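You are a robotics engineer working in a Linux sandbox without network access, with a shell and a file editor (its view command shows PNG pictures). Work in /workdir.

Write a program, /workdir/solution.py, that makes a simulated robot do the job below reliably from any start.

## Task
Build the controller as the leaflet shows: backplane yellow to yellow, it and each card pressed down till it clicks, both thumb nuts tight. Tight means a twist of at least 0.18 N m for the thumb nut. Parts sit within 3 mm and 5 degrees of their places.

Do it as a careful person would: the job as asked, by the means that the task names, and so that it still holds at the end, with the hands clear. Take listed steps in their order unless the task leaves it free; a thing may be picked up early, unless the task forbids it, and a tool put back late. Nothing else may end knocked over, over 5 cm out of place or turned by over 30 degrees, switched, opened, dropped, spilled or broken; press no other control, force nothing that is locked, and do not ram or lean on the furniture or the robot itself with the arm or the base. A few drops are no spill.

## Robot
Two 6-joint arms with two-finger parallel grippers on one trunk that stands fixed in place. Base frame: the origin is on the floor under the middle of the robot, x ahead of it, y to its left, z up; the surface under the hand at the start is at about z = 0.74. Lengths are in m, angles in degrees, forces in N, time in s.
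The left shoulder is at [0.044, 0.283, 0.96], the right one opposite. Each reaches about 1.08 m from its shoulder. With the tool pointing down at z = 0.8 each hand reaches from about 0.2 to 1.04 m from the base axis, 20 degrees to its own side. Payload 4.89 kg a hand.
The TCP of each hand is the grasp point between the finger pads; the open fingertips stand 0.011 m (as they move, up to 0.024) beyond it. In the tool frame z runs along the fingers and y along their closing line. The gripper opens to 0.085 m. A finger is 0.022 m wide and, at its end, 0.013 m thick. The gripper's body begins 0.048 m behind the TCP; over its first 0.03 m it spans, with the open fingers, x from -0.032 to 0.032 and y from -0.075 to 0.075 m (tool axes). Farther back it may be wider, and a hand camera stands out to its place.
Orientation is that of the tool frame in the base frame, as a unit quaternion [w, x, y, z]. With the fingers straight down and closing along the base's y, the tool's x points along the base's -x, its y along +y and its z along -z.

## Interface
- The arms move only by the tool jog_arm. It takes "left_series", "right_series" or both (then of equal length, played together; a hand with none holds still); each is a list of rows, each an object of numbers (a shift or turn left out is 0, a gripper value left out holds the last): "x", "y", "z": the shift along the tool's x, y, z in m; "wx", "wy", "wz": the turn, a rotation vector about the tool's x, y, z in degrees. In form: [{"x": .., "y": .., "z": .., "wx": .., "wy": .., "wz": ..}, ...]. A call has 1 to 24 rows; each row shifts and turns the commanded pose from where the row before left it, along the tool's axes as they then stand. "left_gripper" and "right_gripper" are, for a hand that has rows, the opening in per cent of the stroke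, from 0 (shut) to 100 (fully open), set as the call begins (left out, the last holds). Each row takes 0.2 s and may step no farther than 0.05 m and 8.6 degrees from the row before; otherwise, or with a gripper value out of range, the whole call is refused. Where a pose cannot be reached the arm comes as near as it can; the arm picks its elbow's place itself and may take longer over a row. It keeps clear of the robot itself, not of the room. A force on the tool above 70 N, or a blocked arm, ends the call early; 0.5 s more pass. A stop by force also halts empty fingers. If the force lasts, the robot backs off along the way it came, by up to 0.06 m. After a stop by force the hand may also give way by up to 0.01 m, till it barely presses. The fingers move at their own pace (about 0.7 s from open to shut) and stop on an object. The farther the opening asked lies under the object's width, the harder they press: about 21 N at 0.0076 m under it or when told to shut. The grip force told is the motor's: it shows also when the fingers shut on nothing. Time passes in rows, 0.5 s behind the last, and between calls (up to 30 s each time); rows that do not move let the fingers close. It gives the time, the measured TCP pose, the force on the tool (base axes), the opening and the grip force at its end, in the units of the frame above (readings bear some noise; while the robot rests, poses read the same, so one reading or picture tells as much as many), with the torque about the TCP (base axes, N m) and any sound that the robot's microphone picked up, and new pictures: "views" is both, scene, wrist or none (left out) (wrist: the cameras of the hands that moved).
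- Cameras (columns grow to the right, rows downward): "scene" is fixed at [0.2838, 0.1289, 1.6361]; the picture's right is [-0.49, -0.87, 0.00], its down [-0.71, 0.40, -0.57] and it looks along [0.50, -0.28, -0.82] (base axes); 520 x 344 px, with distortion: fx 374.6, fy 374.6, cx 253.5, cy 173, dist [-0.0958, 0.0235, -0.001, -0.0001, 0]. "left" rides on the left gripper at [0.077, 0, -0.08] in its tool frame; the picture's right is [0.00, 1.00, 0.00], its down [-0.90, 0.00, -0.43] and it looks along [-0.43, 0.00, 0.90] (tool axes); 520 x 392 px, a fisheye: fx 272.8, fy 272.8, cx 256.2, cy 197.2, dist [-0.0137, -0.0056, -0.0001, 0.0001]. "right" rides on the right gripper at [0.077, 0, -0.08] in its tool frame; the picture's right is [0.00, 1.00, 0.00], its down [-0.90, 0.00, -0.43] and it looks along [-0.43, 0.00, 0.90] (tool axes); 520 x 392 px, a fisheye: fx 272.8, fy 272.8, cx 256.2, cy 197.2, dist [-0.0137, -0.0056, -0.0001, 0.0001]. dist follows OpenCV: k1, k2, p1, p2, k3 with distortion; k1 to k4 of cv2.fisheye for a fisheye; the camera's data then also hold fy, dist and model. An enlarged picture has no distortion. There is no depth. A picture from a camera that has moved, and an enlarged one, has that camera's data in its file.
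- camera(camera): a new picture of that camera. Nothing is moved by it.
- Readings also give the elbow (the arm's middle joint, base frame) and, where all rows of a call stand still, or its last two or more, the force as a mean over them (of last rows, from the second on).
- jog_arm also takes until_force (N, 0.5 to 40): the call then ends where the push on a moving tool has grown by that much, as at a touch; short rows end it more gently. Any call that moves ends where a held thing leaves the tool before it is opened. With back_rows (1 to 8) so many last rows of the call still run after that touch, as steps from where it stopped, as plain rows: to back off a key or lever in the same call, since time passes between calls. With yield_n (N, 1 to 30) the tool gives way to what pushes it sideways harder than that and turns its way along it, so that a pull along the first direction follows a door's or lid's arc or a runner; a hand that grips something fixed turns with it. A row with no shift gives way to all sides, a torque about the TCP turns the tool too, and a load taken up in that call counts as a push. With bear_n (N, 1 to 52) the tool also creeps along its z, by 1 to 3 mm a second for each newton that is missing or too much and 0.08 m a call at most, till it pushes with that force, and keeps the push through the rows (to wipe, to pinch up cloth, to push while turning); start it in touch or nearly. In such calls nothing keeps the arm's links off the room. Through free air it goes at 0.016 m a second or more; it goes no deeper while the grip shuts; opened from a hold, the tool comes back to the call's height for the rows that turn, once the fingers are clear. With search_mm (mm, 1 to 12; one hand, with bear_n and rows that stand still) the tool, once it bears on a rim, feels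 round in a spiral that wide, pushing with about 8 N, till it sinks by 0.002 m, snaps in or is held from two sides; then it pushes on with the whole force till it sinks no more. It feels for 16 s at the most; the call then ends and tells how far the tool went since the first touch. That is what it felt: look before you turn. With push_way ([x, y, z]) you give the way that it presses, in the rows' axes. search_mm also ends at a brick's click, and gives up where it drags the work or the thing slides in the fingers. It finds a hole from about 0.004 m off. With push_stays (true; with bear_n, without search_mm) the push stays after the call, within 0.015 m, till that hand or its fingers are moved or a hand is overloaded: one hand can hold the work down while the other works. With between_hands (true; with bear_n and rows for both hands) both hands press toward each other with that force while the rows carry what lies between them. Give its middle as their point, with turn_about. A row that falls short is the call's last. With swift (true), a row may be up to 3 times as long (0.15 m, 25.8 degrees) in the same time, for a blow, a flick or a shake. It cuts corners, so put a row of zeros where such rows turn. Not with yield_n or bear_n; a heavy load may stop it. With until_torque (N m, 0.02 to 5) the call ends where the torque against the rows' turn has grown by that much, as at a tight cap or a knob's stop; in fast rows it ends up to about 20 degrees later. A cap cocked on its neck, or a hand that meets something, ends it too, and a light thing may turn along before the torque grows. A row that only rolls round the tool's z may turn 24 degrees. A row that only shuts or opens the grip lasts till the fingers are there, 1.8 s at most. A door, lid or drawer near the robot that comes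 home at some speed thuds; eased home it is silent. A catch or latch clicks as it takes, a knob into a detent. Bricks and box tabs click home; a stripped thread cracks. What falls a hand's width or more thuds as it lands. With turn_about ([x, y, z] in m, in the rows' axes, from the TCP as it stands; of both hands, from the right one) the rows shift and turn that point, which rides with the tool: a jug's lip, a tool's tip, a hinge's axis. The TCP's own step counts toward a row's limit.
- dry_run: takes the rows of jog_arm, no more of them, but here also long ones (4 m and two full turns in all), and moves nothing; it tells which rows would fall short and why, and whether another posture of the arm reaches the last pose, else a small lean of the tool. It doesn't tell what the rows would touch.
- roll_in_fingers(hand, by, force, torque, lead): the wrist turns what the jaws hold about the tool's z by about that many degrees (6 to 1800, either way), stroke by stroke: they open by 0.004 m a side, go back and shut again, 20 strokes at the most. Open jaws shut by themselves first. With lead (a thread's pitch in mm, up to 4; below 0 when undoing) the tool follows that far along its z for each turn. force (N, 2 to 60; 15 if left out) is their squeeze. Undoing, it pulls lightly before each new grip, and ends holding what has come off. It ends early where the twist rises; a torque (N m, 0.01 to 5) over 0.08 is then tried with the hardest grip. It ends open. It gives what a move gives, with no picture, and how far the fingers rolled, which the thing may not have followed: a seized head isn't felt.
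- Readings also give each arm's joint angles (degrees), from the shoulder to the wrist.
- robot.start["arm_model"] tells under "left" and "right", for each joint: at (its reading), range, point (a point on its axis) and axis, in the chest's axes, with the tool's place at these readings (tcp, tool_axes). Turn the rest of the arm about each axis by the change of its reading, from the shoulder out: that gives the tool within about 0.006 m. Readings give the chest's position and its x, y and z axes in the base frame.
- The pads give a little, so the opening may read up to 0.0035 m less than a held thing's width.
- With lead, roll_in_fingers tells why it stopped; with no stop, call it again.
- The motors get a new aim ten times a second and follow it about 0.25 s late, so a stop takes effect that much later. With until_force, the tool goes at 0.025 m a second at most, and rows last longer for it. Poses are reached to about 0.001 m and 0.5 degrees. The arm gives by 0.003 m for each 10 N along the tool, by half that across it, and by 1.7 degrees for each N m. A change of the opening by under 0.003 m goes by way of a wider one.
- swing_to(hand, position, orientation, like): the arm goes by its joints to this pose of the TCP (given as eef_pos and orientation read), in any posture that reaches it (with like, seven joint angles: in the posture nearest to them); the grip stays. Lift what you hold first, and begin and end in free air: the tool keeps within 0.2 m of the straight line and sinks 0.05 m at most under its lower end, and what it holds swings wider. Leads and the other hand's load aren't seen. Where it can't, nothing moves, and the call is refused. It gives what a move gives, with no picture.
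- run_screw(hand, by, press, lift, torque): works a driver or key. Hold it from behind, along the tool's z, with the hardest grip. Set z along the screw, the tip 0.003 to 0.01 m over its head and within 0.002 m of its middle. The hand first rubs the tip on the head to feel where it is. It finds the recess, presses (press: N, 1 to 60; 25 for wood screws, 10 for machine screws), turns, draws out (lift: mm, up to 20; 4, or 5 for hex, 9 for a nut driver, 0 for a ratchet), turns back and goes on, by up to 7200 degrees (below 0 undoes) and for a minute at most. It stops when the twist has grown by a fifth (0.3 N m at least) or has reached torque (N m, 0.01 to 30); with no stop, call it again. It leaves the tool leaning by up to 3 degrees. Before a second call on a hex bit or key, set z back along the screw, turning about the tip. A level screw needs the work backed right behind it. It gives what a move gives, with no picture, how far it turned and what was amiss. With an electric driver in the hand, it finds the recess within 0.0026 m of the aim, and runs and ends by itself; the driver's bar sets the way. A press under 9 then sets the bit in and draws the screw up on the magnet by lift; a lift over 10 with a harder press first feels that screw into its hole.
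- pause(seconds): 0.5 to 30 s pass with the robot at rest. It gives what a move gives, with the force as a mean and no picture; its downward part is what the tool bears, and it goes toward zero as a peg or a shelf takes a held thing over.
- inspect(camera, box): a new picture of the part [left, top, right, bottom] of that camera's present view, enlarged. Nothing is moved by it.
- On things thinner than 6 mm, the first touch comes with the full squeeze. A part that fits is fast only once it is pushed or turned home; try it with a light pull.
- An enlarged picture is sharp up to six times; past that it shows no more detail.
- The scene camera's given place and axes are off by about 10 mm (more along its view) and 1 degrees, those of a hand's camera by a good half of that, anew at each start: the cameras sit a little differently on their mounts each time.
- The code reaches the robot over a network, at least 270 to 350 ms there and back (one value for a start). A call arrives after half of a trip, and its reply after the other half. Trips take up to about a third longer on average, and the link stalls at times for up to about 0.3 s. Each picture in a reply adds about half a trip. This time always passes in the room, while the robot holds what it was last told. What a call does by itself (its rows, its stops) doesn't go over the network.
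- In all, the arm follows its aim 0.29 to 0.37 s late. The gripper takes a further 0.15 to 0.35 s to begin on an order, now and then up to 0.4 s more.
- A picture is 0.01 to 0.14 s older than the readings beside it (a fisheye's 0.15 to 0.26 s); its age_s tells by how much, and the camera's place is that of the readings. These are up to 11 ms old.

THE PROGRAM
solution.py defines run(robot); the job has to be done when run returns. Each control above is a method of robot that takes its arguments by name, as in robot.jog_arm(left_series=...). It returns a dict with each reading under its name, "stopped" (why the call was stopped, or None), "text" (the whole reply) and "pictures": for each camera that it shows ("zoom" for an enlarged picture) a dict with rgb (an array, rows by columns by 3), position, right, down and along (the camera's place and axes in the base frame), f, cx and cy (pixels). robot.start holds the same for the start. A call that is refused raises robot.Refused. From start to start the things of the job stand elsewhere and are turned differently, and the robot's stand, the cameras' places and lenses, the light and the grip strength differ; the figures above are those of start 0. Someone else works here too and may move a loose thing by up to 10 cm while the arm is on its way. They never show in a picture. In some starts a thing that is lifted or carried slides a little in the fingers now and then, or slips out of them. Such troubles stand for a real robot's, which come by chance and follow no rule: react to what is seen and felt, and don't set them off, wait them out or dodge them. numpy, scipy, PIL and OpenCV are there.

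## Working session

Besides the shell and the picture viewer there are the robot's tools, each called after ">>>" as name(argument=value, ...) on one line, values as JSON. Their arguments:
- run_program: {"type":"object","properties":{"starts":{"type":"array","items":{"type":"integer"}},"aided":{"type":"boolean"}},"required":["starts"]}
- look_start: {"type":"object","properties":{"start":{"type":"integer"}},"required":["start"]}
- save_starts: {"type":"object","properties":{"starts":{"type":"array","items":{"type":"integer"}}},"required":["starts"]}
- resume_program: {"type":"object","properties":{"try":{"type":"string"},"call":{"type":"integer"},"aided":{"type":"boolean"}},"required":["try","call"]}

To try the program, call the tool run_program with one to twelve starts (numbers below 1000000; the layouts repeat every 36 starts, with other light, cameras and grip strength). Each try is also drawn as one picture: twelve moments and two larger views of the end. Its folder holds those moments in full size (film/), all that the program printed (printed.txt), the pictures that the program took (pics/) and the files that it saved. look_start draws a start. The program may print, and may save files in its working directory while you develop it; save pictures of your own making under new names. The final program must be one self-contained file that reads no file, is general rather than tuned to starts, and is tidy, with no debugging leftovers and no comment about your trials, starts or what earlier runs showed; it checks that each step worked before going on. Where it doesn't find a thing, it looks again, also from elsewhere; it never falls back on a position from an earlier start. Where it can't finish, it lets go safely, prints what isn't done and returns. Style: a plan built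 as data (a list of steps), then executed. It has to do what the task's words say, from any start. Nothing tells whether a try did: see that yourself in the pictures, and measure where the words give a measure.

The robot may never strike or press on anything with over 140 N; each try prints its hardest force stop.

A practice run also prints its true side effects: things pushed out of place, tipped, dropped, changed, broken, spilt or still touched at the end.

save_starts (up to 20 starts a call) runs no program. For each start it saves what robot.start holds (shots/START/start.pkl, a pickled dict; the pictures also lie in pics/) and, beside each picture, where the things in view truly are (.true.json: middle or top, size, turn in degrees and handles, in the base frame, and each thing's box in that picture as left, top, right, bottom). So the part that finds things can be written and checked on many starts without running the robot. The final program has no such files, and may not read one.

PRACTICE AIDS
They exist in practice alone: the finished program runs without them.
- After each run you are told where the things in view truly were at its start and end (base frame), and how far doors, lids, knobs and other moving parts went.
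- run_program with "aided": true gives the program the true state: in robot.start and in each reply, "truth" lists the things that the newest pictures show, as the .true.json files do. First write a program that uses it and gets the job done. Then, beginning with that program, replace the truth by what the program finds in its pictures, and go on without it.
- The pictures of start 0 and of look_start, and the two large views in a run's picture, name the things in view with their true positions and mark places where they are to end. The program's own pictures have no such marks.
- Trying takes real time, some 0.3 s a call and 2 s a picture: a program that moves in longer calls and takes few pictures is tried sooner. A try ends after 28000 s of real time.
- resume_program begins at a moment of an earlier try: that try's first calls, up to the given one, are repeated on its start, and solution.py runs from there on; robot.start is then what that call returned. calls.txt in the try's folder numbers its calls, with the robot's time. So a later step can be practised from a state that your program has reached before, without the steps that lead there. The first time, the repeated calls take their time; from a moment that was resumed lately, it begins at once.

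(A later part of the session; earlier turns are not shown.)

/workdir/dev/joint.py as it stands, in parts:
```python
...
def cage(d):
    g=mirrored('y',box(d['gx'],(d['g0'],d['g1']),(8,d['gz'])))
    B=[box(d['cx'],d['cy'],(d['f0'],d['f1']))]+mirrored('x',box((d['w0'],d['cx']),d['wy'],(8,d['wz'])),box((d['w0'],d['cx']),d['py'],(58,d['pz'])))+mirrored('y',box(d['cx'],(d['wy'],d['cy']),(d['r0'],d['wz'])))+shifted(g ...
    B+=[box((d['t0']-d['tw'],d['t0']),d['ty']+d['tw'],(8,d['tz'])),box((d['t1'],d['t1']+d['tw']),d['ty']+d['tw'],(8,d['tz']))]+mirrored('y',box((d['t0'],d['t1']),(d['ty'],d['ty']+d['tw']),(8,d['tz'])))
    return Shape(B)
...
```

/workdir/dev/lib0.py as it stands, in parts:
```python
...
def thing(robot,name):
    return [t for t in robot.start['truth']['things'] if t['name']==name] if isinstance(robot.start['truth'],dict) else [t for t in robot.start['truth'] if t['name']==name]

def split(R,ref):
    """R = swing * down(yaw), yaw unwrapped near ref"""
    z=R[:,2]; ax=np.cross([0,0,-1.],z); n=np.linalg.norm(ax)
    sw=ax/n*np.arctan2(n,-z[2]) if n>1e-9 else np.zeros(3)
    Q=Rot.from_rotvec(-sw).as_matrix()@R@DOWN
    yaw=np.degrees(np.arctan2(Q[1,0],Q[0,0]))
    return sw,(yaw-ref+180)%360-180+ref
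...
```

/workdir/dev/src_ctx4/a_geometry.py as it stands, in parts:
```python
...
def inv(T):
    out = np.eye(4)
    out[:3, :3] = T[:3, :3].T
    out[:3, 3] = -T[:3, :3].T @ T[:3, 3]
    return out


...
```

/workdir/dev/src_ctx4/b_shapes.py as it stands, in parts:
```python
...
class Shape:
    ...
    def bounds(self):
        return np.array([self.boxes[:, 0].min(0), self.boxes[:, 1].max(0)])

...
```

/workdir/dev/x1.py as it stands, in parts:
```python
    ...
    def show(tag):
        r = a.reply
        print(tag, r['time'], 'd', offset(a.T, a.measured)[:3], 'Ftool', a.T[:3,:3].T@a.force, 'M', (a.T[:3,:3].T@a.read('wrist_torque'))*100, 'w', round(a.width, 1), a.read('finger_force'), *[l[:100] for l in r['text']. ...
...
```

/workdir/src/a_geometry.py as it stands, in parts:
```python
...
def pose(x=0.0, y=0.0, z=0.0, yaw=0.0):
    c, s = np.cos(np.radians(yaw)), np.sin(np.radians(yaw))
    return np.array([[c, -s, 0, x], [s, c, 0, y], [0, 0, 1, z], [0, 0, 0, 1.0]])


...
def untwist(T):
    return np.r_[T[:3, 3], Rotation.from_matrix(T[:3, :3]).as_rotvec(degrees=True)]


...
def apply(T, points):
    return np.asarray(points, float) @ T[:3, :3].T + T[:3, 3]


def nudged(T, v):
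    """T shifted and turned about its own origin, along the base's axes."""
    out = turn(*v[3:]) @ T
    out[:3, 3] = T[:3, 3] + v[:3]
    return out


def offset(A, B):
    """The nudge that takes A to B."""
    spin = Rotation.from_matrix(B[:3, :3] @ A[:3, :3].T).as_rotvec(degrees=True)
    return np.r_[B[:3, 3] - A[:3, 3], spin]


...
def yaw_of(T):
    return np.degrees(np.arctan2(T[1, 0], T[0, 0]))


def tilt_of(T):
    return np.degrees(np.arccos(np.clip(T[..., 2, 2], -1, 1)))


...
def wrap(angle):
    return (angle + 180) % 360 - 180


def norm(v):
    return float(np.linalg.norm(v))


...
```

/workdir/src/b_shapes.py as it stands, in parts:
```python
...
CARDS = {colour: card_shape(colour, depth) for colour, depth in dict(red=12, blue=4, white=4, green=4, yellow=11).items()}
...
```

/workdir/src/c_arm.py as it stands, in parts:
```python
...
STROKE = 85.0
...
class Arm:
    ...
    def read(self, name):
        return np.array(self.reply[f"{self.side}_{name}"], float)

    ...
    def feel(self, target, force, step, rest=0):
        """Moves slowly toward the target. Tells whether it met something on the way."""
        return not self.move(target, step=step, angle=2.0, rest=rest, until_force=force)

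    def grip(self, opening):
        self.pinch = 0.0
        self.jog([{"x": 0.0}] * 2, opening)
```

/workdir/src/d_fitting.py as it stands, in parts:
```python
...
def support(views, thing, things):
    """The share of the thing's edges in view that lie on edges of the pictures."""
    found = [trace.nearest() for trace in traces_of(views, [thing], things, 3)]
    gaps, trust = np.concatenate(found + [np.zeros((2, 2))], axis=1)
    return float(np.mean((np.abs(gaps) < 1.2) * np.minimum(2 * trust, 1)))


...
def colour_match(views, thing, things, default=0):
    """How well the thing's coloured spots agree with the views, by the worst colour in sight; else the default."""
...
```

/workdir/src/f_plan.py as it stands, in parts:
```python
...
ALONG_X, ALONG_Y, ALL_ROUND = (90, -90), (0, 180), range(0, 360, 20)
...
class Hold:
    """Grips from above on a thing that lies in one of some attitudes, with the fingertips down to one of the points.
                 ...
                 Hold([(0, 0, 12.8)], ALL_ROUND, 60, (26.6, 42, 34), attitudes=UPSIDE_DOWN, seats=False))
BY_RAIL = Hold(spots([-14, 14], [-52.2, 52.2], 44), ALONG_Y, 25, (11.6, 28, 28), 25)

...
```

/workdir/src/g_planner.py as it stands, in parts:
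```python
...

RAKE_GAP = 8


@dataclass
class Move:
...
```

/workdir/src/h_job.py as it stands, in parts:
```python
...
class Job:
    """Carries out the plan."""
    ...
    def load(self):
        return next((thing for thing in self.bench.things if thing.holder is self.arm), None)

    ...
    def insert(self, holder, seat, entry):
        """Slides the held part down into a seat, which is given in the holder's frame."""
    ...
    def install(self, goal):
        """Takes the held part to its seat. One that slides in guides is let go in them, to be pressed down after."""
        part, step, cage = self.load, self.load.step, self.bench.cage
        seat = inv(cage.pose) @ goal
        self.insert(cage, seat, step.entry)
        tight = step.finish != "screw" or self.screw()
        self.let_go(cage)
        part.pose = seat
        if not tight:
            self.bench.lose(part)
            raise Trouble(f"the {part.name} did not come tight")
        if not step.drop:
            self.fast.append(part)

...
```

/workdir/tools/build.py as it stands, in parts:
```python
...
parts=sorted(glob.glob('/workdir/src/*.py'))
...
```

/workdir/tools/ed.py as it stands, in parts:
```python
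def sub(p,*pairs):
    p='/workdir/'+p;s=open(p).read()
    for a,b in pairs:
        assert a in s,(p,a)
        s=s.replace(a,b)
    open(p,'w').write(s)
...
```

```bash
cd /workdir && cat dev/hook.py dev/off.py dev/plan_all.py dev/see.py tools/build.py tools/ed.py; ls runs | tail -5; ls
```

```text
# ================================================================ dev hook
import pickle, time, traceback, functools
np.set_printoptions(suppress=True, precision=1, linewidth=200)
DEV = dict(job=None, n=0, t=0, truth=[])
def _state(job):
    def h(t): return None if t.holder is None else t.holder.side if isinstance(t.holder, Arm) else job.bench.things.index(t.holder)
    names = {id(v): k for k, v in globals().items() if isinstance(v, Shape)} | {id(v): f"CARDS['{k}']" for k, v in CARDS.items()}
    return dict(things=[(t.name, names[id(t.shape)], t.pose.copy(), h(t), job.bench.parts.index(t) if t in job.bench.parts else None) for t in job.bench.things],
                arms={s: (a.T.copy(), a.mount.copy(), a.table_colour, a.width) for s, a in job.arms.items()}, side=job.arm.side)
class _Robot:
    def __init__(s, robot): s.r = robot; s.start = robot.start; s.Refused = robot.Refused; s.calls = 0
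    def __getattr__(s, name):
        def call(**kw):
            reply = getattr(s.r, name)(**kw); s.calls += 1
            DEV['t'] = reply.get('time', DEV['t'])
            odd = [l[:170] for l in reply['text'].split('\n') if l.startswith(('heard', 'fingers rolled')) or (l.startswith('stopped') and 'as was asked' not in l)]
            if odd: say('   !', *odd)
            if name in ('camera', 'inspect'):
                t = reply.get('truth'); t = t['things'] if isinstance(t, dict) else t
                DEV['truth'] = t or []
                pic = list(reply['pictures'].values())[0]
                pickle.dump(dict(pic=pic, state=_state(DEV['job']), truth=t, call=s.calls), open(f"view{DEV['n']:03}.pkl", 'wb')); DEV['n'] += 1
            return reply
        return call
def say(*a): print(f"[{DEV['job'].robot.calls} {DEV['t']:.0f}s v{DEV['n'] - 1}]", *a, file=DEV.setdefault('f', open('log.txt', 'a')), flush=True)
_print = print
def print(*a, **k):
    _print(*a, **k)
    if not k: say('>>', *a)
def err(thing):
    c = apply(thing.place, thing.shape.bounds.mean(0)); best = None
    for t in DEV['truth']:
        if thing.name.split()[0] in t['name'] and (thing.name != 'card rack'):
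            d = c - np.array(t['centre']) * 1000
            if best is None or norm(d) < norm(best[0]): best = d, (yaw_of(thing.place) - t['yaw'] + 90) % 180 - 90, t['tilt']
    return '' if best is None else f"err {best[0]} yaw {best[1]:.1f} tilt {best[2]}"
_fit = fit
def fit(views, wanted, things, *a, **k):
    before = {t: t.pose for t in wanted}
    _fit(views, wanted, things, *a, **k)
    if len(views) == 1 and 'mount_doubt' not in k and not DEV.get('quiet'):
        for t in wanted:
            say('  fit', t.name, 'HELD' if isinstance(t.holder, Arm) else '', untwist(inv(before[t]) @ t.pose), f"sup {support(views, t, things):.2f} col {colour_match(views, t, things):.2f}", err(t))
_match = match
def match(view, t, things, *a):
    before = t.pose; DEV['quiet'] = 1; _match(view, t, things, *a); DEV['quiet'] = 0
    say('  fit', t.name, 'HELD' if isinstance(t.holder, Arm) else '', untwist(inv(before) @ t.pose), f"sup {support([view], t, things):.2f} col {colour_match([view], t, things):.2f}", err(t))
def _trace(cls, name, show):
    f = getattr(cls, name)
    @functools.wraps(f)
    def g(self, *a, **k):
        t0 = time.process_time(); out = f(self, *a, **k); text = show(self, a, out, time.process_time() - t0)
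        if text: say(text)
        return out
    setattr(cls, name, g)
def _mv(m):
    if not m: return 'none'
    return f"{m.manner} {m.thing.name} {m.side} lean {180 - tilt_of(m.grasp):.0f} from {m.thing.place[:2, 3].round()} to {m.goal[:2, 3].round()}"
_trace(Bench, 'preparation', lambda s, a, o, t: f"prep {_mv(o)} {t:.0f}s")
_trace(Arm, 'feel', lambda s, a, o, t: o and f"  touch {s.T[2, 3] - a[0][2, 3]:.1f} short F {s.force}")
_trace(Arm, 'grip', lambda s, a, o, t: f"  grip {a[0]} {ft(s)}")
def ft(a): return f"Ft {a.T[:3, :3].T @ a.force} M {a.T[:3, :3].T @ a.read('wrist_torque') * 100} w {a.width:.1f}"
_trace(Job, 'ease', lambda s, a, o, t: f"  ease {o} {ft(s.arm)}")
_trace(Job, 'slide_down', lambda s, a, o, t: f"  down at {o:.1f}")
_trace(Job, 'look_for', lambda s, a, o, t: f"  found {a[0].name} {a[0].pose[:3, 3]}")
_install = Job.install
def _inst(self, move):
    say('==', _mv(move)); pickle.dump(dict(state=_state(self), table=self.bench.table, wall=[w.shape.boxes for w in self.bench.wall]), open(f"state{self.robot.calls:03}.pkl", 'wb'))
    return _install(self, move)
Job.install = _inst
_init = Job.__init__
def _ini(self, robot):
    DEV['job'] = self; _init(self, _Robot(robot))
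Job.__init__ = _ini
"""offline helpers: exec this"""
import pickle,sys,glob,json,time
for f in sorted(glob.glob('/workdir/src/[a-y]*.py')): exec(compile(open(f).read(),f,'exec'))
np.set_printoptions(suppress=True,precision=2,linewidth=170)
sys.path.insert(0,'/workdir/tools')
from mont import mont
class FakeArm(Arm):
    width=85
    def __init__(s,side): s.side=side;s.mount=MOUNT.copy();s.T=pose(520,480 if side=='left' else -480,1050)@DOWN;s.width=85
def load(run):
    L=pickle.load(open(f'/workdir/runs/{run}/log.pkl','rb'));arms={s:FakeArm(s) for s in SIDES};V=[]
    for l in L:
        if l['kind']!='pic':continue
        a=arms[l['side']];p=l['pic'];a.T=l['T'].copy();a.width=l['width'];v=View(a,p);v.tag=l['tag'];v.raw=p['rgb'];V.append(v)
    return arms,V
def covered(things): return heights(things)>0
def layout(n):
    T={}
    for f in glob.glob(f'/workdir/shots/{n%36}/pics/*.true.json'):
        for t in json.load(open(f))['things']:
            c=np.array(t['centre'])*1000;T[(t['name'],round(c[0]),round(c[1]))]=pose(c[0],c[1],round(t['foot_top_z'][0]*1000),t['yaw'])
    W={}
    for (k,_,_),p in T.items(): W.setdefault(k.replace(' plug-in card',''),[]).append(p)
    return W
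def draw(view,shown,things,scale=1,gamma=1):
    im=cv2.resize(view.raw[:,:,::-1],None,fx=scale,fy=scale,interpolation=cv2.INTER_CUBIC).copy()
    if gamma!=1: im=(255*(im/255.)**gamma).astype('uint8')
    for t in shown:
        P=apply(view.frame_of(t),t.shape.pieces);P=(P[:,:1]+(P[:,1:]-P[:,:1])*np.linspace(0,1,3)[:,None]).reshape(-1,3)
        P=P[view.clear(P,things)]
        for u in (view.project(P)+.5)*scale-.5:
            if 0<=u[0]<im.shape[1]-1 and 0<=u[1]<im.shape[0]-1: im[int(u[1]+.5),int(u[0]+.5)]=(255,0,255)
    return im
def bench_of(n):
    """a Bench at the true poses of layout n"""
    W=layout(n);b=Bench();b.sought=[]
    b.cage.pose=W['card cage'][0]
    rack=Thing('card rack',RACK,pose(*(W['white'][0][:2,3]+W['blue'][0][:2,3])/2,740,-90));stand=Thing('stand',STAND,pose(*(W['fan cassette'][0][:2,3]+W['air filter'][0][:2,3])/2,740,-90))
    for p in b.parts:
        p.pose=W[p.name.replace(' card','')].pop()
        if p.shape in (FAN,FILTER): p.hand_to(stand)
        elif 'card' in p.name: p.hand_to(rack);p.pose[1,3]=0
    b.things=[b.cage,rack,stand]+b.parts;b.rack=rack
    return b
def mapim(b,tag,extra=()):
    im=np.dstack([b.table*150]*3).astype('uint8')
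    for w in b.wall:
        for bx in w.shape.boxes[::3]: im[covered([Thing('',Shape([bx]),pose())])]=(0,0,200)
    im[covered(extra)]=(255,160,0);im[covered(b.things)]=(0,200,0)
    im=im[::-1,::-1].copy();cv2.putText(im,str(tag),(4,220),0,.5,(0,255,255));return im
def restore(state):
    arms={s:FakeArm(s) for s in SIDES};b=Bench();b.sought=[];things=[]
    for s,(T,mount,tc,w) in state['arms'].items(): a=arms[s];a.T,a.mount,a.table_colour,a.width=T,mount,tc,w
    for name,shape,p,h,k in state['things']:
        t=b.cage if name=='cage' else b.parts[k] if k is not None else Thing(name,eval(shape));t.pose=p;things.append(t)
    for t,(_,_,_,h,_) in zip(things,state['things']): t.holder=None if h is None else arms[h] if isinstance(h,str) else things[h]
    b.things=things
    return b,arms,arms[state['side']]
def getview(run,n):
    d=pickle.load(open(f'/workdir/runs/{run}/view{n:03}.pkl','rb'));b,arms,arm=restore(d['state'])
    v=View(arm,d['pic']);v.raw=d['pic']['rgb'];v.truth=d['truth'];v.call=d['call']
    return b,v
def getstate(run,n):
    d=pickle.load(open(f'/workdir/runs/{run}/state{n:03}.pkl','rb'));b,arms,arm=restore(d['state'])
    b.table=d['table'];b.wall=[Thing('wall',Shape([x for x in w if x[0,0]<1167],spacing=400),pose(z=TABLE)) for w in d['wall']]
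    return b,arms
exec(open('/workdir/dev/off.py').read())
import os
def prepared(n):
    b=bench_of(n);f=f'/workdir/dev/map{n}.pkl'
    if os.path.exists(f):
        m=pickle.load(open(f,'rb'));b.table=m['table'];b.wall=[Thing('wall',Shape([x for x in w if x[0,0]<1167],spacing=400),pose(z=TABLE)) for w in m['wall']]
    else:
        x,y=b.rack.pose[:2,3];b.table=(BENCH[...,0]>x-150)&(BENCH[...,1]<y+280)&(BENCH[...,1]>y-900)
        b.wall=[Thing('wall',Shape([box((x+290+k,x+600),(-400,150),(0,t)) for k,t in ((-4,50),(25,130),(70,270))],spacing=400),pose(z=TABLE))];b.table&=heights(b.wall)==0
    return b
def desc(m):
    T=m.thing.place@m.grip.grasp;lean=round(180-tilt_of(T))
    return f"{m.grip.side[0]}{lean or ''}"
def simulate(n,b=None):
    b=b or prepared(n);p=Planner(b);t0=time.time();out=[];was=[];im=None
    for k in range(30):
        if not b.to_do(): break
        m=p.next_move()
        if not m: out.append('NONE '+b.to_do()[0].name);break
        t=m.thing
        if m.manner=='install':
            if im is None: im=mapim(b,n,was)
            out.append(desc(m));t.pose,t.holder=m.goal,None;t.hand_to(b.cage)
            if t.step.top:
                if not p.usable([Hold([t.step.top], ALONG_X + ALONG_Y, 35, (0, 0, 0), 25)],[t.place],b.others(t)): out[-1]+='!'
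            continue
        was.append(block(t));d=(m.goal-t.place)[:2,3]
        out.append(f"[{m.manner} {t.name.split()[-1]} {desc(m)} {d.round()}]")
        t.pose,t.holder=m.goal.copy(),None
        if m.manner=='rake': t.pose[:2,3]-=8*d/norm(d)
        if m.manner=='park': b.straighten(t)
    print(n,' '.join(out),f'{time.time()-t0:.0f}s',flush=True);cv2.imwrite(f'/tmp/p{n:02}.png',mapim(b,n,was) if im is None else im)
if __name__=='__main__':
    for n in eval(sys.argv[1]): simulate(n)
exec(open('/workdir/dev/off.py').read())
# see.py out cols scale overlay run:n,n,n ...   (overlay 2: state of the NEXT view, i.e. after the fit)
ims=[]
for a in sys.argv[5:]:
    run,ns=a.split(':')
    for n in ns.split(','):
        b,v=getview(run,int(n));im=draw(v,b.things if sys.argv[4]=='1' else [],b.things,float(sys.argv[3]))
        cv2.putText(im,f'{run} v{n}',(4,14),0,.45,(0,255,255));ims.append(im)
mont(ims,f'/workdir/v/{sys.argv[1]}.png',int(sys.argv[2]))
import sys,glob
parts=sorted(glob.glob('/workdir/src/*.py'))
open('/workdir/solution.py','w').write((''.join(open(p).read() for p in parts+sys.argv[1:])).rstrip()+'\n')
def sub(p,*pairs):
    p='/workdir/'+p;s=open(p).read()
    for a,b in pairs:
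        assert a in s,(p,a)
        s=s.replace(a,b)
    open(p,'w').write(s)
def between_(p,a,b,new):
    p='/workdir/'+p;s=open(p).read();i=s.index(a);j=s.index(b,i) if b else len(s)
    open(p,'w').write(s[:i]+new+s[j:])
027_start3
027_start5
027_start6
027_start7
027_start9
dev
pics
runs
shots
solution.py
src
start0
tools
v
```

```bash
cd /workdir && cat > /tmp/e1.py <<'EOF'
import sys;sys.path.insert(0,'/workdir/tools')
from ed import *
sub('src/g_planner.py',("RAKE_GAP = 8\n\n\n@dataclass","@dataclass"))
sub('src/f_plan.py',("BY_RAIL =","RAKE_GAP = 8\nBEHIND_BAR = {way: Hold([(0, -(20 + RAKE_GAP) * way, 1.5)], ALONG_X, 45, (STROKE,) * 3, 25) for way in (1, -1)}\nBY_RAIL ="))
sub('src/h_job.py',("""        cage = self.load
        self.arm.feel(pose(*(goal - cage.place)[:2, 3]) @ self.arm.T, 20, 5)
""","""        cage, way = self.load, offset(self.load.place, goal) * [1, 1, 0, 0, 0, 1]
        self.arm.feel(nudged(cage.place, way) @ inv(cage.pose), 20, 5)
"""))
sub('dev/plan_all.py',("{d.round()}]","{d.round()}{' turn %d'%wrap(yaw_of(m.goal)-yaw_of(t.place)) if m.manner=='drag' else ''}]"))
EOF
python3 /tmp/e1.py && cat > dev/hook.py <<'EOF'


# ================================================================ dev hook
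import pickle, time, traceback, functools
np.set_printoptions(suppress=True, precision=1, linewidth=200)
DEV = dict(job=None, n=0, t=0, truth=[])
def _state(job):
    def h(t): return None if t.holder is None else t.holder.side if isinstance(t.holder, Arm) else job.bench.things.index(t.holder)
    names = {id(v): k for k, v in globals().items() if isinstance(v, Shape)} | {id(v): f"CARDS['{k}']" for k, v in CARDS.items()}
    return dict(things=[(t.name, names[id(t.shape)], t.pose.copy(), h(t), job.bench.parts.index(t) if t in job.bench.parts else None) for t in job.bench.things],
                arms={s: (a.T.copy(), a.mount.copy(), a.table_colour, a.width) for s, a in job.arms.items()}, side=job.arm.side)
class _Robot:
    def __init__(s, robot): s.r = robot; s.start = robot.start; s.Refused = robot.Refused; s.calls = 0
    def __getattr__(s, name):
        def call(**kw):
            reply = getattr(s.r, name)(**kw); s.calls += 1
            DEV['t'] = reply.get('time', DEV['t'])
            odd = [l[:170] for l in reply['text'].split('\n') if l.startswith(('heard', 'fingers rolled')) or (l.startswith('stopped') and 'as was asked' not in l)]
            if odd: say('   !', *odd)
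            if name in ('camera', 'inspect'):
                t = reply.get('truth'); t = t['things'] if isinstance(t, dict) else t
                DEV['truth'] = t or []
                pic = list(reply['pictures'].values())[0]
                pickle.dump(dict(pic=pic, state=_state(DEV['job']), truth=t, call=s.calls), open(f"view{DEV['n']:03}.pkl", 'wb')); DEV['n'] += 1
            return reply
        return call
def say(*a): _print(f"[{DEV['job'].robot.calls} {DEV['t']:.0f}s v{DEV['n'] - 1}]", *a, file=DEV.setdefault('f', open('log.txt', 'a')), flush=True)
_print = print
def print(*a, **k):
    _print(*a, **k); say('>>', *a)
def err(thing):
    c = apply(thing.place, thing.shape.bounds.mean(0)); best = None
    for t in DEV['truth']:
        if thing.name.split()[0] in t['name'] and (thing.name != 'card rack'):
            d = c - np.array(t['centre']) * 1000
            if best is None or norm(d) < norm(best[0]): best = d, (yaw_of(thing.place) - t['yaw'] + 90) % 180 - 90, t['tilt']
    return '' if best is None else f"err {best[0]} yaw {best[1]:.1f} tilt {best[2]}"
_match = match
def match(view, t, things, *a):
    before = t.pose; _match(view, t, things, *a)
    say('  fit', t.name, 'HELD' if isinstance(t.holder, Arm) else '', untwist(inv(before) @ t.pose), f"sup {support([view], t, things):.2f} col {colour_match([view], t, things):.2f}", err(t))
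def _trace(cls, name, show):
    f = getattr(cls, name)
    @functools.wraps(f)
    def g(self, *a, **k):
        t0 = time.process_time(); out = f(self, *a, **k); text = show(self, a, out, time.process_time() - t0)
        if text: say(text)
        return out
    setattr(cls, name, g)
def _po(T): return f"{T[:3, 3].round()} yaw {yaw_of(T):.0f} tilt {tilt_of(T):.0f}"
def _mv(m):
    if not m: return 'none'
    return f"{m.manner} {m.thing.name} {m.grip.side} lean {180 - tilt_of(m.thing.place @ m.grip.grasp):.0f} w {m.grip.hold.width:.0f} from {_po(m.thing.place)} to {_po(m.goal)}"
def _next(s, a, o, t):
    job = DEV['job']
    pickle.dump(dict(state=_state(job), table=job.bench.table, wall=[w.shape.boxes for w in job.bench.wall]), open(f"state{job.robot.calls:03}.pkl", 'wb'))
    return f"== {_mv(o)} ({t:.0f}s)"
_trace(Planner, 'next_move', _next)
_trace(Arm, 'feel', lambda s, a, o, t: o and f"  touch {s.T[2, 3] - a[0][2, 3]:.1f} short F {s.force}")
_trace(Arm, 'grip', lambda s, a, o, t: f"  grip {a[0]:.0f} {ft(s)}")
def ft(a): return f"Ft {a.T[:3, :3].T @ a.force} M {a.T[:3, :3].T @ a.read('wrist_torque') * 100} w {a.width:.1f}"
_trace(Job, 'ease', lambda s, a, o, t: f"  ease {o} {ft(s.arm)}")
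_trace(Job, 'slide_down', lambda s, a, o, t: f"  down at {o:.1f}")
_trace(Job, 'press', lambda s, a, o, t: f"  pressed {a[0].name} latched {s.latched}")
_trace(Bench, 'find', lambda s, a, o, t: f"  find {a[1].name} {o} {_po(a[1].pose) if o else ''} {t:.0f}s")
_trace(Bench, 'guesses', lambda s, a, o, t: f"  guesses {a[1].name} at {a[2]}: {[_po(T) for T in o]} {t:.0f}s")
_trace(Bench, 'ranked', lambda s, a, o, t: f"    ranked {[round(e[0], 2) for e in o[:6]]} {t:.0f}s")
_trace(Bench, 'strays', lambda s, a, o, t: f"  strays {o}")
_trace(Bench, 'confirm', lambda s, a, o, t: f"  confirm {a[1].name} {o} {_po(a[1].place)} holder {a[1].holder and a[1].holder.name} {err(a[1])} {t:.0f}s")
_init = Job.__init__
def _ini(self, robot):
    DEV['job'] = self; _init(self, _Robot(robot))
Job.__init__ = _ini
_run = run
def run(robot):
    try: _run(robot)
    except Exception:
        say(traceback.format_exc()); raise
EOF
export OMP_NUM_THREADS=1; python3 tools/build.py dev/hook.py && time python3 -c "import solution" && timeout 200 python3 dev/plan_all.py "[0,1]" 2>&1 | tail -3
```

```text
0 [lay nut l25 [-190. -161.]] [lay nut l5 [-49. 210.]] r r r20 r r l l r r r r l 13s
1 [lay nut l5 [-71. 147.]] [lay nut l25 [-313.  -20.]] r l l r r5 l15 r15 r r r25 l r 11s
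real	0m2.762s
user	0m2.391s
sys	0m0.099s
```

>>> run_program(starts=[0,3,7,12], aided=true)

```text
start 0: the program ran to its end; ended at 2792 s after 999 calls; force stops 0; side effects: none; picture: runs/028_start0/film.png
truly, at the start (base frame, m): card cage middle [0.712, -0.15, 0.799], turned 119.0 degrees; fan cassette middle [0.86, -0.405, 0.792], turned -90.0 degrees; air filter middle [0.86, -0.355, 0.792], turned -90.0 degrees; retaining bar middle [0.885, -0.136, 0.745], turned 103.0 degrees; backplane middle [0.705, -0.486, 0.746], turned -53.0 degrees; red plug-in card middle [0.74, 0.129, 0.788], turned -90.0 degrees; blue plug-in card middle [0.74, 0.234, 0.788], turned -90.0 degrees; white plug-in card middle [0.74, 0.064, 0.788], turned -90.0 degrees; green plug-in card middle [0.74, 0.2, 0.788], turned -90.0 degrees; green plug-in card middle [0.74, 0.098, 0.788], turned -90.0 degrees; yellow plug-in card middle [0.74, 0.164, 0.788], turned -90.0 degrees; thumb nut middle [0.907, 0.066, 0.747], turned 131.0 degrees; thumb nut middle [0.994, 0.095, 0.747], turned -70.0 degrees
truly, at the end (base frame, m): card cage middle [0.738, -0.169, 0.799], turned 117.0 degrees; fan cassette middle [0.702, -0.099, 0.795], turned 117.0 degrees; air filter middle [0.69, -0.076, 0.795], turned 117.0 degrees; retaining bar middle [0.738, -0.17, 0.847], turned 117.0 degrees; backplane middle [0.75, -0.194, 0.757], turned 117.0 degrees; red plug-in card middle [0.781, -0.254, 0.799], turned 117.0 degrees; blue plug-in card middle [0.769, -0.232, 0.799], turned 117.0 degrees; white plug-in card middle [0.757, -0.207, 0.799], turned 117.0 degrees; green plug-in card middle [0.732, -0.157, 0.799], turned 117.0 degrees; green plug-in card middle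 [0.744, -0.182, 0.799], turned 117.0 degrees; yellow plug-in card middle [0.718, -0.129, 0.799], turned 117.0 degrees; thumb nut middle [0.794, -0.28, 0.859], turned 36.0 degrees; thumb nut middle [0.877, 0.258, 0.747], turned -68.0 degrees
Trouble: the thumb nut did not come tight.
Trouble: the part slipped out of the fingers.
Trouble: the part slipped out of the fingers.
Trouble: the part slipped out of the fingers.
Trouble: the part slipped out of the fingers.
Trouble: the part slipped out of the fingers.
Trouble: the part slipped out of the fingers.
Trouble: the part slipped out of the fingers.
Trouble: the part slipped out of the fingers.
Trouble: the left arm was held up (out of reach).
Trouble: the part slipped out of the fingers.
Trouble: the right arm was held up (stopped in row 1 (right hand): the held thing left the tool; the commanded pose is now the measured one).
Trouble: the part slipped out of the fingers.
Trouble: the part slipped out of the fingers.
Trouble: the part slipped out of the fingers.
Trouble: the thumb nut did not come tight.
Stopped: too much went wrong.
Not done: thumb nut, thumb nut

start 3: the program ran to its end; ended at 283 s after 96 calls; force stops 0; side effects: none; picture: runs/028_start3/film.png
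truly, at the start (base frame, m): card cage middle [0.894, -0.214, 0.799], turned -93.0 degrees; fan cassette middle [0.91, -0.505, 0.792], turned -90.0 degrees; air filter middle [0.91, -0.455, 0.792], turned -90.0 degrees; retaining bar middle [0.741, -0.222, 0.745], turned 107.0 degrees; backplane middle [0.758, -0.489, 0.746], turned -81.0 degrees; red plug-in card middle [0.79, 0.029, 0.788], turned -90.0 degrees; blue plug-in card middle [0.79, 0.134, 0.788], turned -90.0 degrees; white plug-in card middle [0.79, -0.036, 0.788], turned -90.0 degrees; green plug-in card middle [0.79, 0.1, 0.788], turned -90.0 degrees; green plug-in card middle [0.79, -0.002, 0.788], turned -90.0 degrees; yellow plug-in card middle [0.79, 0.064, 0.788], turned -90.0 degrees; thumb nut middle [0.905, 0.122, 0.747], turned -175.0 degrees; thumb nut middle [0.933, 0.196, 0.747], turned -121.0 degrees
truly, at the end (base frame, m): card cage middle [0.876, -0.214, 0.799], turned -93.0 degrees; fan cassette middle [0.91, -0.505, 0.792], turned -90.0 degrees; air filter middle [0.91, -0.455, 0.792], turned -90.0 degrees; retaining bar middle [0.741, -0.222, 0.745], turned 107.0 degrees; backplane middle [0.758, -0.489, 0.746], turned -81.0 degrees; red plug-in card middle [0.79, 0.029, 0.788], turned -90.0 degrees; blue plug-in card middle [0.79, 0.134, 0.788], turned -90.0 degrees; white plug-in card middle [0.79, -0.036, 0.788], turned -90.0 degrees; green plug-in card middle [0.79, 0.1, 0.788], turned -90.0 degrees; green plug-in card middle [0.79, -0.002, 0.788], turned -90.0 degrees; yellow plug-in card middle [0.79, 0.064, 0.788], turned -90.0 degrees; thumb nut middle [0.768, -0.121, 0.747], turned -55.0 degrees; thumb nut middle [0.714, 0.203, 0.747], turned -122.0 degrees;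 short blue capsule middle [0.784, 0.75, 0.825], turned -180.0 degrees
Trouble: the fingers missed the backplane.
Stopped: the next part is out of reach.
Not done: backplane, red card, blue card, white card, green card, green card, yellow card, air filter, fan cassette, retaining bar, thumb nut, thumb nut

start 7: the program ran to its end; ended at 3717 s after 1450 calls; force stops 0; side effects: none; picture: runs/028_start7/film.png
truly, at the start (base frame, m): card cage middle [0.843, -0.166, 0.799], turned 11.0 degrees; fan cassette middle [0.86, -0.355, 0.792], turned -90.0 degrees; air filter middle [0.86, -0.305, 0.792], turned -90.0 degrees; retaining bar middle [0.936, 0.166, 0.745], turned 100.0 degrees; backplane middle [0.747, -0.492, 0.746], turned -89.0 degrees; red plug-in card middle [0.74, 0.179, 0.788], turned -90.0 degrees; blue plug-in card middle [0.74, 0.284, 0.788], turned -90.0 degrees; white plug-in card middle [0.74, 0.114, 0.788], turned -90.0 degrees; green plug-in card middle [0.74, 0.25, 0.788], turned -90.0 degrees; green plug-in card middle [0.74, 0.148, 0.788], turned -90.0 degrees; yellow plug-in card middle [0.74, 0.214, 0.788], turned -90.0 degrees; thumb nut middle [0.758, 0.042, 0.747], turned -109.0 degrees; thumb nut middle [0.652, 0.037, 0.747], turned -133.0 degrees
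truly, at the end (base frame, m): card cage middle [0.756, -0.381, 0.798], turned 86.0 degrees; fan cassette middle [0.757, -0.303, 0.797], turned 86.0 degrees; air filter middle [0.758, -0.277, 0.797], turned 86.0 degrees; retaining bar middle [0.804, -0.385, 0.799], turned -94.0 degrees; backplane middle [0.712, -0.406, 0.798], turned 86.0 degrees; red plug-in card middle [0.75, -0.476, 0.797], turned 86.0 degrees; blue plug-in card middle [0.751, -0.451, 0.797], turned 86.0 degrees; white plug-in card middle [0.753, -0.423, 0.797], turned 86.0 degrees; green plug-in card middle [0.756, -0.367, 0.797], turned 86.0 degrees; green plug-in card middle [0.755, -0.395, 0.797], turned 86.0 degrees; yellow plug-in card middle [0.758, -0.336, 0.797], turned 86.0 degrees; thumb nut middle [0.808, -0.508, 0.798], turned 86.0 degrees; thumb nut middle [0.652, 0.037, 0.747], turned -133.0 degrees
Trouble: the thumb nut did not come tight.
Trouble: the part slipped out of the fingers.
Trouble: the right arm was held up (out of reach).
Trouble: the right arm was held up (out of reach).
Trouble: the right arm was held up (out of reach).
Trouble: the right arm was held up (out of reach).
Trouble: the right arm was held up (out of reach).
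Trouble: the right arm was held up (out of reach).
Trouble: the right arm was held up (out of reach).
Trouble: the right arm was held up (out of reach).
Trouble: the right arm was held up (out of reach).
Trouble: the right arm was held up (out of reach).
Trouble: the right arm was held up (out of reach).
Trouble: the right arm was held up (out of reach).
Trouble: the right arm was held up (out of reach).
Trouble: the right arm was held up (out of reach).
Stopped: too much went wrong.
Not done: thumb nut, thumb nut

start 12: the program ran to its end; ended at 262 s after 88 calls; force stops 0; side effects: none; picture: runs/028_start12/film.png
truly, at the start (base frame, m): card cage middle [0.79, -0.281, 0.799], turned 93.0 degrees; fan cassette middle [0.96, -0.505, 0.792], turned -90.0 degrees; air filter middle [0.96, -0.455, 0.792], turned -90.0 degrees; retaining bar middle [0.96, -0.147, 0.745], turned 97.0 degrees; backplane middle [0.788, -0.526, 0.746], turned 19.0 degrees; red plug-in card middle [0.84, 0.029, 0.788], turned -90.0 degrees; blue plug-in card middle [0.84, 0.134, 0.788], turned -90.0 degrees; white plug-in card middle [0.84, -0.036, 0.788], turned -90.0 degrees; green plug-in card middle [0.84, 0.1, 0.788], turned -90.0 degrees; green plug-in card middle [0.84, -0.002, 0.788], turned -90.0 degrees; yellow plug-in card middle [0.84, 0.064, 0.788], turned -90.0 degrees; thumb nut middle [1.018, -0.053, 0.747], turned 3.0 degrees; thumb nut middle [0.726, 0.177, 0.747], turned 119.0 degrees
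truly, at the end (base frame, m): card cage middle [0.788, -0.317, 0.799], turned 95.0 degrees; fan cassette middle [0.96, -0.505, 0.792], turned -90.0 degrees; air filter middle [0.96, -0.455, 0.792], turned -90.0 degrees; retaining bar middle [0.938, -0.153, 0.745], turned 97.0 degrees; backplane middle [0.803, -0.642, 0.746], turned 80.0 degrees; red plug-in card middle [0.84, 0.029, 0.788], turned -90.0 degrees; blue plug-in card middle [0.84, 0.134, 0.788], turned -90.0 degrees; white plug-in card middle [0.84, -0.036, 0.788], turned -90.0 degrees; green plug-in card middle [0.84, 0.1, 0.788], turned -90.0 degrees; green plug-in card middle [0.84, -0.002, 0.788], turned -90.0 degrees; yellow plug-in card middle [0.84, 0.064, 0.788], turned -90.0 degrees; thumb nut middle [0.904, -0.057, 0.75], turned 115.0 degrees; thumb nut middle [0.726, 0.177, 0.747], turned 119.0 degrees
Trouble: the part slipped out of the fingers.
Stopped: the next part is out of reach.
Not done: backplane, red card, blue card, white card, green card, green card, yellow card, air filter, fan cassette, retaining bar, thumb nut, thumb nut
```

```bash
cd /workdir; cut -c1-220 runs/028_start3/log.txt
```

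```text
[14 27s v5]   find cage True [ 895. -213.  740.] yaw -93 tilt 0 6s
[14 27s v5]   find card rack True [789.  49. 740.] yaw 90 tilt 0 6s
[14 27s v5]   find cassette stand True [ 911. -479.  740.] yaw -90 tilt 0 5s
[14 27s v5]   find backplane True [ 759. -486.  740.] yaw -81 tilt 0 4s
[14 27s v5]   find retaining bar True [ 741. -221.  740.] yaw 108 tilt 0 4s
[14 27s v5]   find thumb nut True [929. 197. 740.] yaw 0 tilt 0 1s
[14 27s v5]   find thumb nut True [901. 123. 740.] yaw -0 tilt 0 1s
[14 27s v5] == drag cage right lean 0 w 12 from [ 895. -213.  740.] yaw -93 tilt 0 to [ 875. -213.  740.] yaw -93 tilt 0 (2s)
[17 66s v6]   fit cage  [-1.  -0.6 -0.   0.   0.  -0.1] sup 0.89 col 0.98 err [0.  1.6 0.2] yaw -0.2 tilt 0
[20 74s v7]   fit cage  [ 0.7 -0.2  0.  -0.   0.   0. ] sup 0.84 col 0.95 err [-0.2  1.   0.3] yaw -0.2 tilt 0
[23 82s v7]   grip 0 Ft [ 0.3 -1.9 -0.5] M [ 0.9 -1.1  1. ] w 12.1
[25 86s v7]   grip 28 Ft [0.3 0.2 0. ] M [-0.2 -4.   0. ] w 27.8
[27 88s v8]   fit cage  [ 0.2  1.6  0.  -0.   0.   0.2] sup 0.86 col 0.96 err [0.2 0.3 0.3] yaw 0.2 tilt 0
[27 88s v8] == lay thumb nut left lean 0 w 27 from [929. 197. 740.] yaw 0 tilt 0 to [714. 204. 740.] yaw 0 tilt 0 (2s)
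[31 104s v9]   fit thumb nut  [ 2.8 -0.2 -0.  -0.   0.   0. ] sup 0.74 col 1.00 err [-1.   0.4 -0.2] yaw -59.0 tilt 0
[35 114s v10]   fit thumb nut  [ 0.5 -0.3 -0.   0.   0.   0. ] sup 0.74 col 0.99 err [-0.6  0.  -0.2] yaw -59.0 tilt 0
[38 121s v10]   grip 0 Ft [ 0.2  0.  -2.7] M [-0.4 -4.1  1. ] w 26.4
[42 131s v10]   touch 5.1 short F [-0.4 -0.9  0.2]
[43 133s v10]   grip 40 Ft [ 0.4  0.1 -0.1] M [-4.1  0.4 -1. ] w 40.0
[44 135s v10] == lay thumb nut left lean 0 w 27 from [901. 123. 740.] yaw -0 tilt 0 to [ 768. -120.  740.] yaw 120 tilt 0 (2s)
[47 145s v11]   fit thumb nut  [ 3.8 -1.1 -0.   0.  -0.   0. ] sup 0.60 col 0.99 err [ 0.2  0.  -0.2] yaw -5.0 tilt 0
[51 154s v12]   fit thumb nut  [-0.6  0.5 -0.   0.  -0.   0. ] sup 0.70 col 0.97 err [-0.3  0.5 -0.2] yaw -5.0 tilt 0
[54 162s v12]   grip 0 Ft [-0.2 -0.7 -3.2] M [ 7.3 -2.6 -1. ] w 26.1
[58 174s v12]   touch 6.9 short F [ 0.6  0.1 -0.1]
[59 176s v12]   grip 40 Ft [ 0.1  0.4 -0.4] M [-0.8  0.6 -1. ] w 39.9
[60 178s v12] == install backplane right lean 0 w 38 from [ 759. -486.  740.] yaw -81 tilt 0 to [ 878. -186.  751.] yaw -93 tilt 0 (3s)
[64 192s v13]   fit backplane  [ 3.3 -0.2  0.   0.  -0.   0.4] sup 0.83 col 0.79 err [ 1.1  0.  -0.4] yaw 0.0 tilt 0
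[68 202s v14]   fit backplane  [ 1.2 -0.7  0.   0.   0.  -0.1] sup 0.86 col 0.97 err [ 0.6 -1.2 -0.4] yaw -0.1 tilt 0
[70 207s v14]   touch 7.8 short F [-0.4 -0.3  0.2]
[71 209s v14]   touch 7.8 short F [ 0.  -0.1  0.6]
[72 210s v14]   touch 7.8 short F [-0.1 -0.2  1.3]
[73 211s v14]   grip 43 Ft [-0.1 -0.2 -0.9] M [-3.  -0.5  1. ] w 43.0
[74 213s v14] >> Trouble: the fingers missed the backplane.
[85 230s v19]     ranked [np.float64(0.9), np.float64(0.9), np.float64(0.9), np.float64(0.89), np.float64(0.89), np.float64(0.88)] 13s
[85 230s v19]     ranked [np.float64(0.9), np.float64(0.9), np.float64(0.9), np.float64(0.9), np.float64(0.9), np.float64(0.9)] 16s
[85 230s v19]   guesses backplane at [ 758.6 -490.2  790. ]: ['[ 760. -489.  743.] yaw 99 tilt 179', '[ 746. -492.  739.] yaw -81 tilt 3'] 63s
[95 275s v24]     ranked [np.float64(0.94), np.float64(0.93), np.float64(0.93), np.float64(0.93), np.float64(0.91), np.float64(0.91)] 4s
[95 275s v24]   confirm backplane True [ 760. -489.  742.] yaw 99 tilt 179 holder None err [ 1.7  0.3 -9.9] yaw -0.1 tilt 0 4s
[95 275s v24] == none (0s)
[95 275s v24] >> Stopped: the next part is out of reach.
[96 282s v24] >> Not done: backplane, red card, blue card, white card, green card, green card, yellow card, air filter, fan cassette, retaining bar, thumb nut, thumb nut
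```

```bash
cd /workdir && cut -c1-220 runs/028_start12/log.txt
```

```text
[14 28s v5]   find cage True [ 790. -282.  740.] yaw 93 tilt 0 6s
[14 28s v5]   find card rack True [840.  48. 740.] yaw 90 tilt 0 6s
[14 28s v5]   find cassette stand True [ 958. -481.  740.] yaw -90 tilt 0 6s
[14 28s v5]   find backplane True [ 788. -526.  740.] yaw 20 tilt 0 4s
[14 28s v5]   find retaining bar True [ 959. -149.  740.] yaw -84 tilt 0 4s
[14 28s v5]   find thumb nut True [1018.  -54.  740.] yaw -0 tilt 0 1s
[14 28s v5]   find thumb nut True [726. 176. 740.] yaw -0 tilt 0 1s
[14 28s v5] == lay backplane right lean 0 w 38 from [ 788. -526.  740.] yaw 20 tilt 0 to [ 804. -642.  740.] yaw 80 tilt 0 (8s)
[17 66s v6]   fit backplane  [-0.7  0.8  0.  -0.  -0.   0.1] sup 0.89 col 0.62 err [-1.1  0.1 -0.4] yaw 0.6 tilt 0
[21 76s v7]   fit backplane  [ 0.4 -0.7  0.   0.  -0.   0. ] sup 0.84 col 0.67 err [-0.4 -0.4 -0.4] yaw 0.6 tilt 0
[24 84s v7]   grip 0 Ft [-0.9  0.6 -0.3] M [-4.4 -2.6 -0. ] w 38.4
[28 93s v7]   touch 11.2 short F [-0.2 -0.2  1.6]
[29 95s v7]   grip 43 Ft [ 0.7  0.6 -1. ] M [ 0.7  3.9 -1. ] w 43.7
[30 97s v7] == drag cage right lean 0 w 12 from [ 790. -282.  740.] yaw 93 tilt 0 to [ 790. -322.  740.] yaw 93 tilt 0 (8s)
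[33 111s v8]   fit cage  [ 2.6  0.3  0.  -0.  -0.  -0.3] sup 0.95 col 0.94 err [-0.7  1.6  0.3] yaw 0.1 tilt 0
[36 118s v9]   fit cage  [-0.9 -0.5  0.  -0.  -0.   0.1] sup 0.93 col 0.43 err [-0.2  0.8  0.3] yaw 0.2 tilt 0
[39 127s v9]   grip 0 Ft [ 0.   1.7 -1.9] M [ 5.4 10.3 11. ] w 11.9
[41 132s v9]   grip 28 Ft [-0.5 -0.2  0.1] M [ 1.1 -1.9  3. ] w 27.7
[43 134s v10]   fit cage  [ 5.5  3.4 -0.   0.   0.   1.2] sup 0.89 col 0.90 err [-2.   0.3  0.2] yaw -0.3 tilt 0
[43 134s v10] == rake retaining bar right lean 15 w 85 from [ 959. -149.  740.] yaw -84 tilt 0 to [ 932. -160.  740.] yaw -84 tilt 0 (3s)
[46 148s v11]   fit retaining bar  [-2.9 -1.2 -0.  -0.   0.   0.5] sup 0.95 col 1.00 err [-2.7  0.9 -0.2] yaw -0.2 tilt 0
[50 159s v12]   fit retaining bar  [-0.   2.5 -0.  -0.   0.   0.1] sup 0.81 col 1.00 err [-0.3  1.2 -0.2] yaw -0.1 tilt 0
[54 169s v12] == lay thumb nut right lean 30 w 27 from [1018.  -54.  740.] yaw -0 tilt 0 to [750. -84. 740.] yaw 0 tilt 0 (2s)
[57 175s v13]   fit thumb nut  [-1.3  0.9 -0.  -0.   0.  -0. ] sup 0.88 col 0.99 err [-1.2 -0.  -0.2] yaw -3.0 tilt 0
[61 185s v14]   fit thumb nut  [-2.2 -1.  -0.  -0.   0.  -0. ] sup 0.65 col 0.99 err [-3.4 -1.1 -0.2] yaw -3.0 tilt 0
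[64 192s v14]   grip 0 Ft [-0.  -0.2  0. ] M [1.4 4.4 1.5] w 26.2
[66 197s v14]    ! stopped in row 10 (right hand): the held thing left the tool; the commanded pose is now the measured one
[66 197s v14] >> Trouble: the part slipped out of the fingers.
[77 214s v19]     ranked [np.float64(1.11), np.float64(1.11), np.float64(1.08), np.float64(1.07), np.float64(1.06), np.float64(1.06)] 6s
[77 214s v19]     ranked [np.float64(1.09), np.float64(1.09), np.float64(0.91), np.float64(0.9), np.float64(0.88), np.float64(0.86)] 2s
[77 214s v19]   guesses thumb nut at [834.5 -75.9 790. ]: ['[900. -54. 740.] yaw 21 tilt 15'] 26s
[87 254s v24]     ranked [np.float64(0.82), np.float64(0.82), np.float64(0.64), np.float64(0.62), np.float64(0.61), np.float64(0.59)] 2s
[87 254s v24]   confirm thumb nut True [900. -55. 741.] yaw 21 tilt 14 holder None err [-2.3  1.2 -2. ] yaw 86.0 tilt 166 2s
[87 254s v24] == none (1s)
[87 254s v24] >> Stopped: the next part is out of reach.
[88 262s v24] >> Not done: backplane, red card, blue card, white card, green card, green card, yellow card, air filter, fan cassette, retaining bar, thumb nut, thumb nut
```

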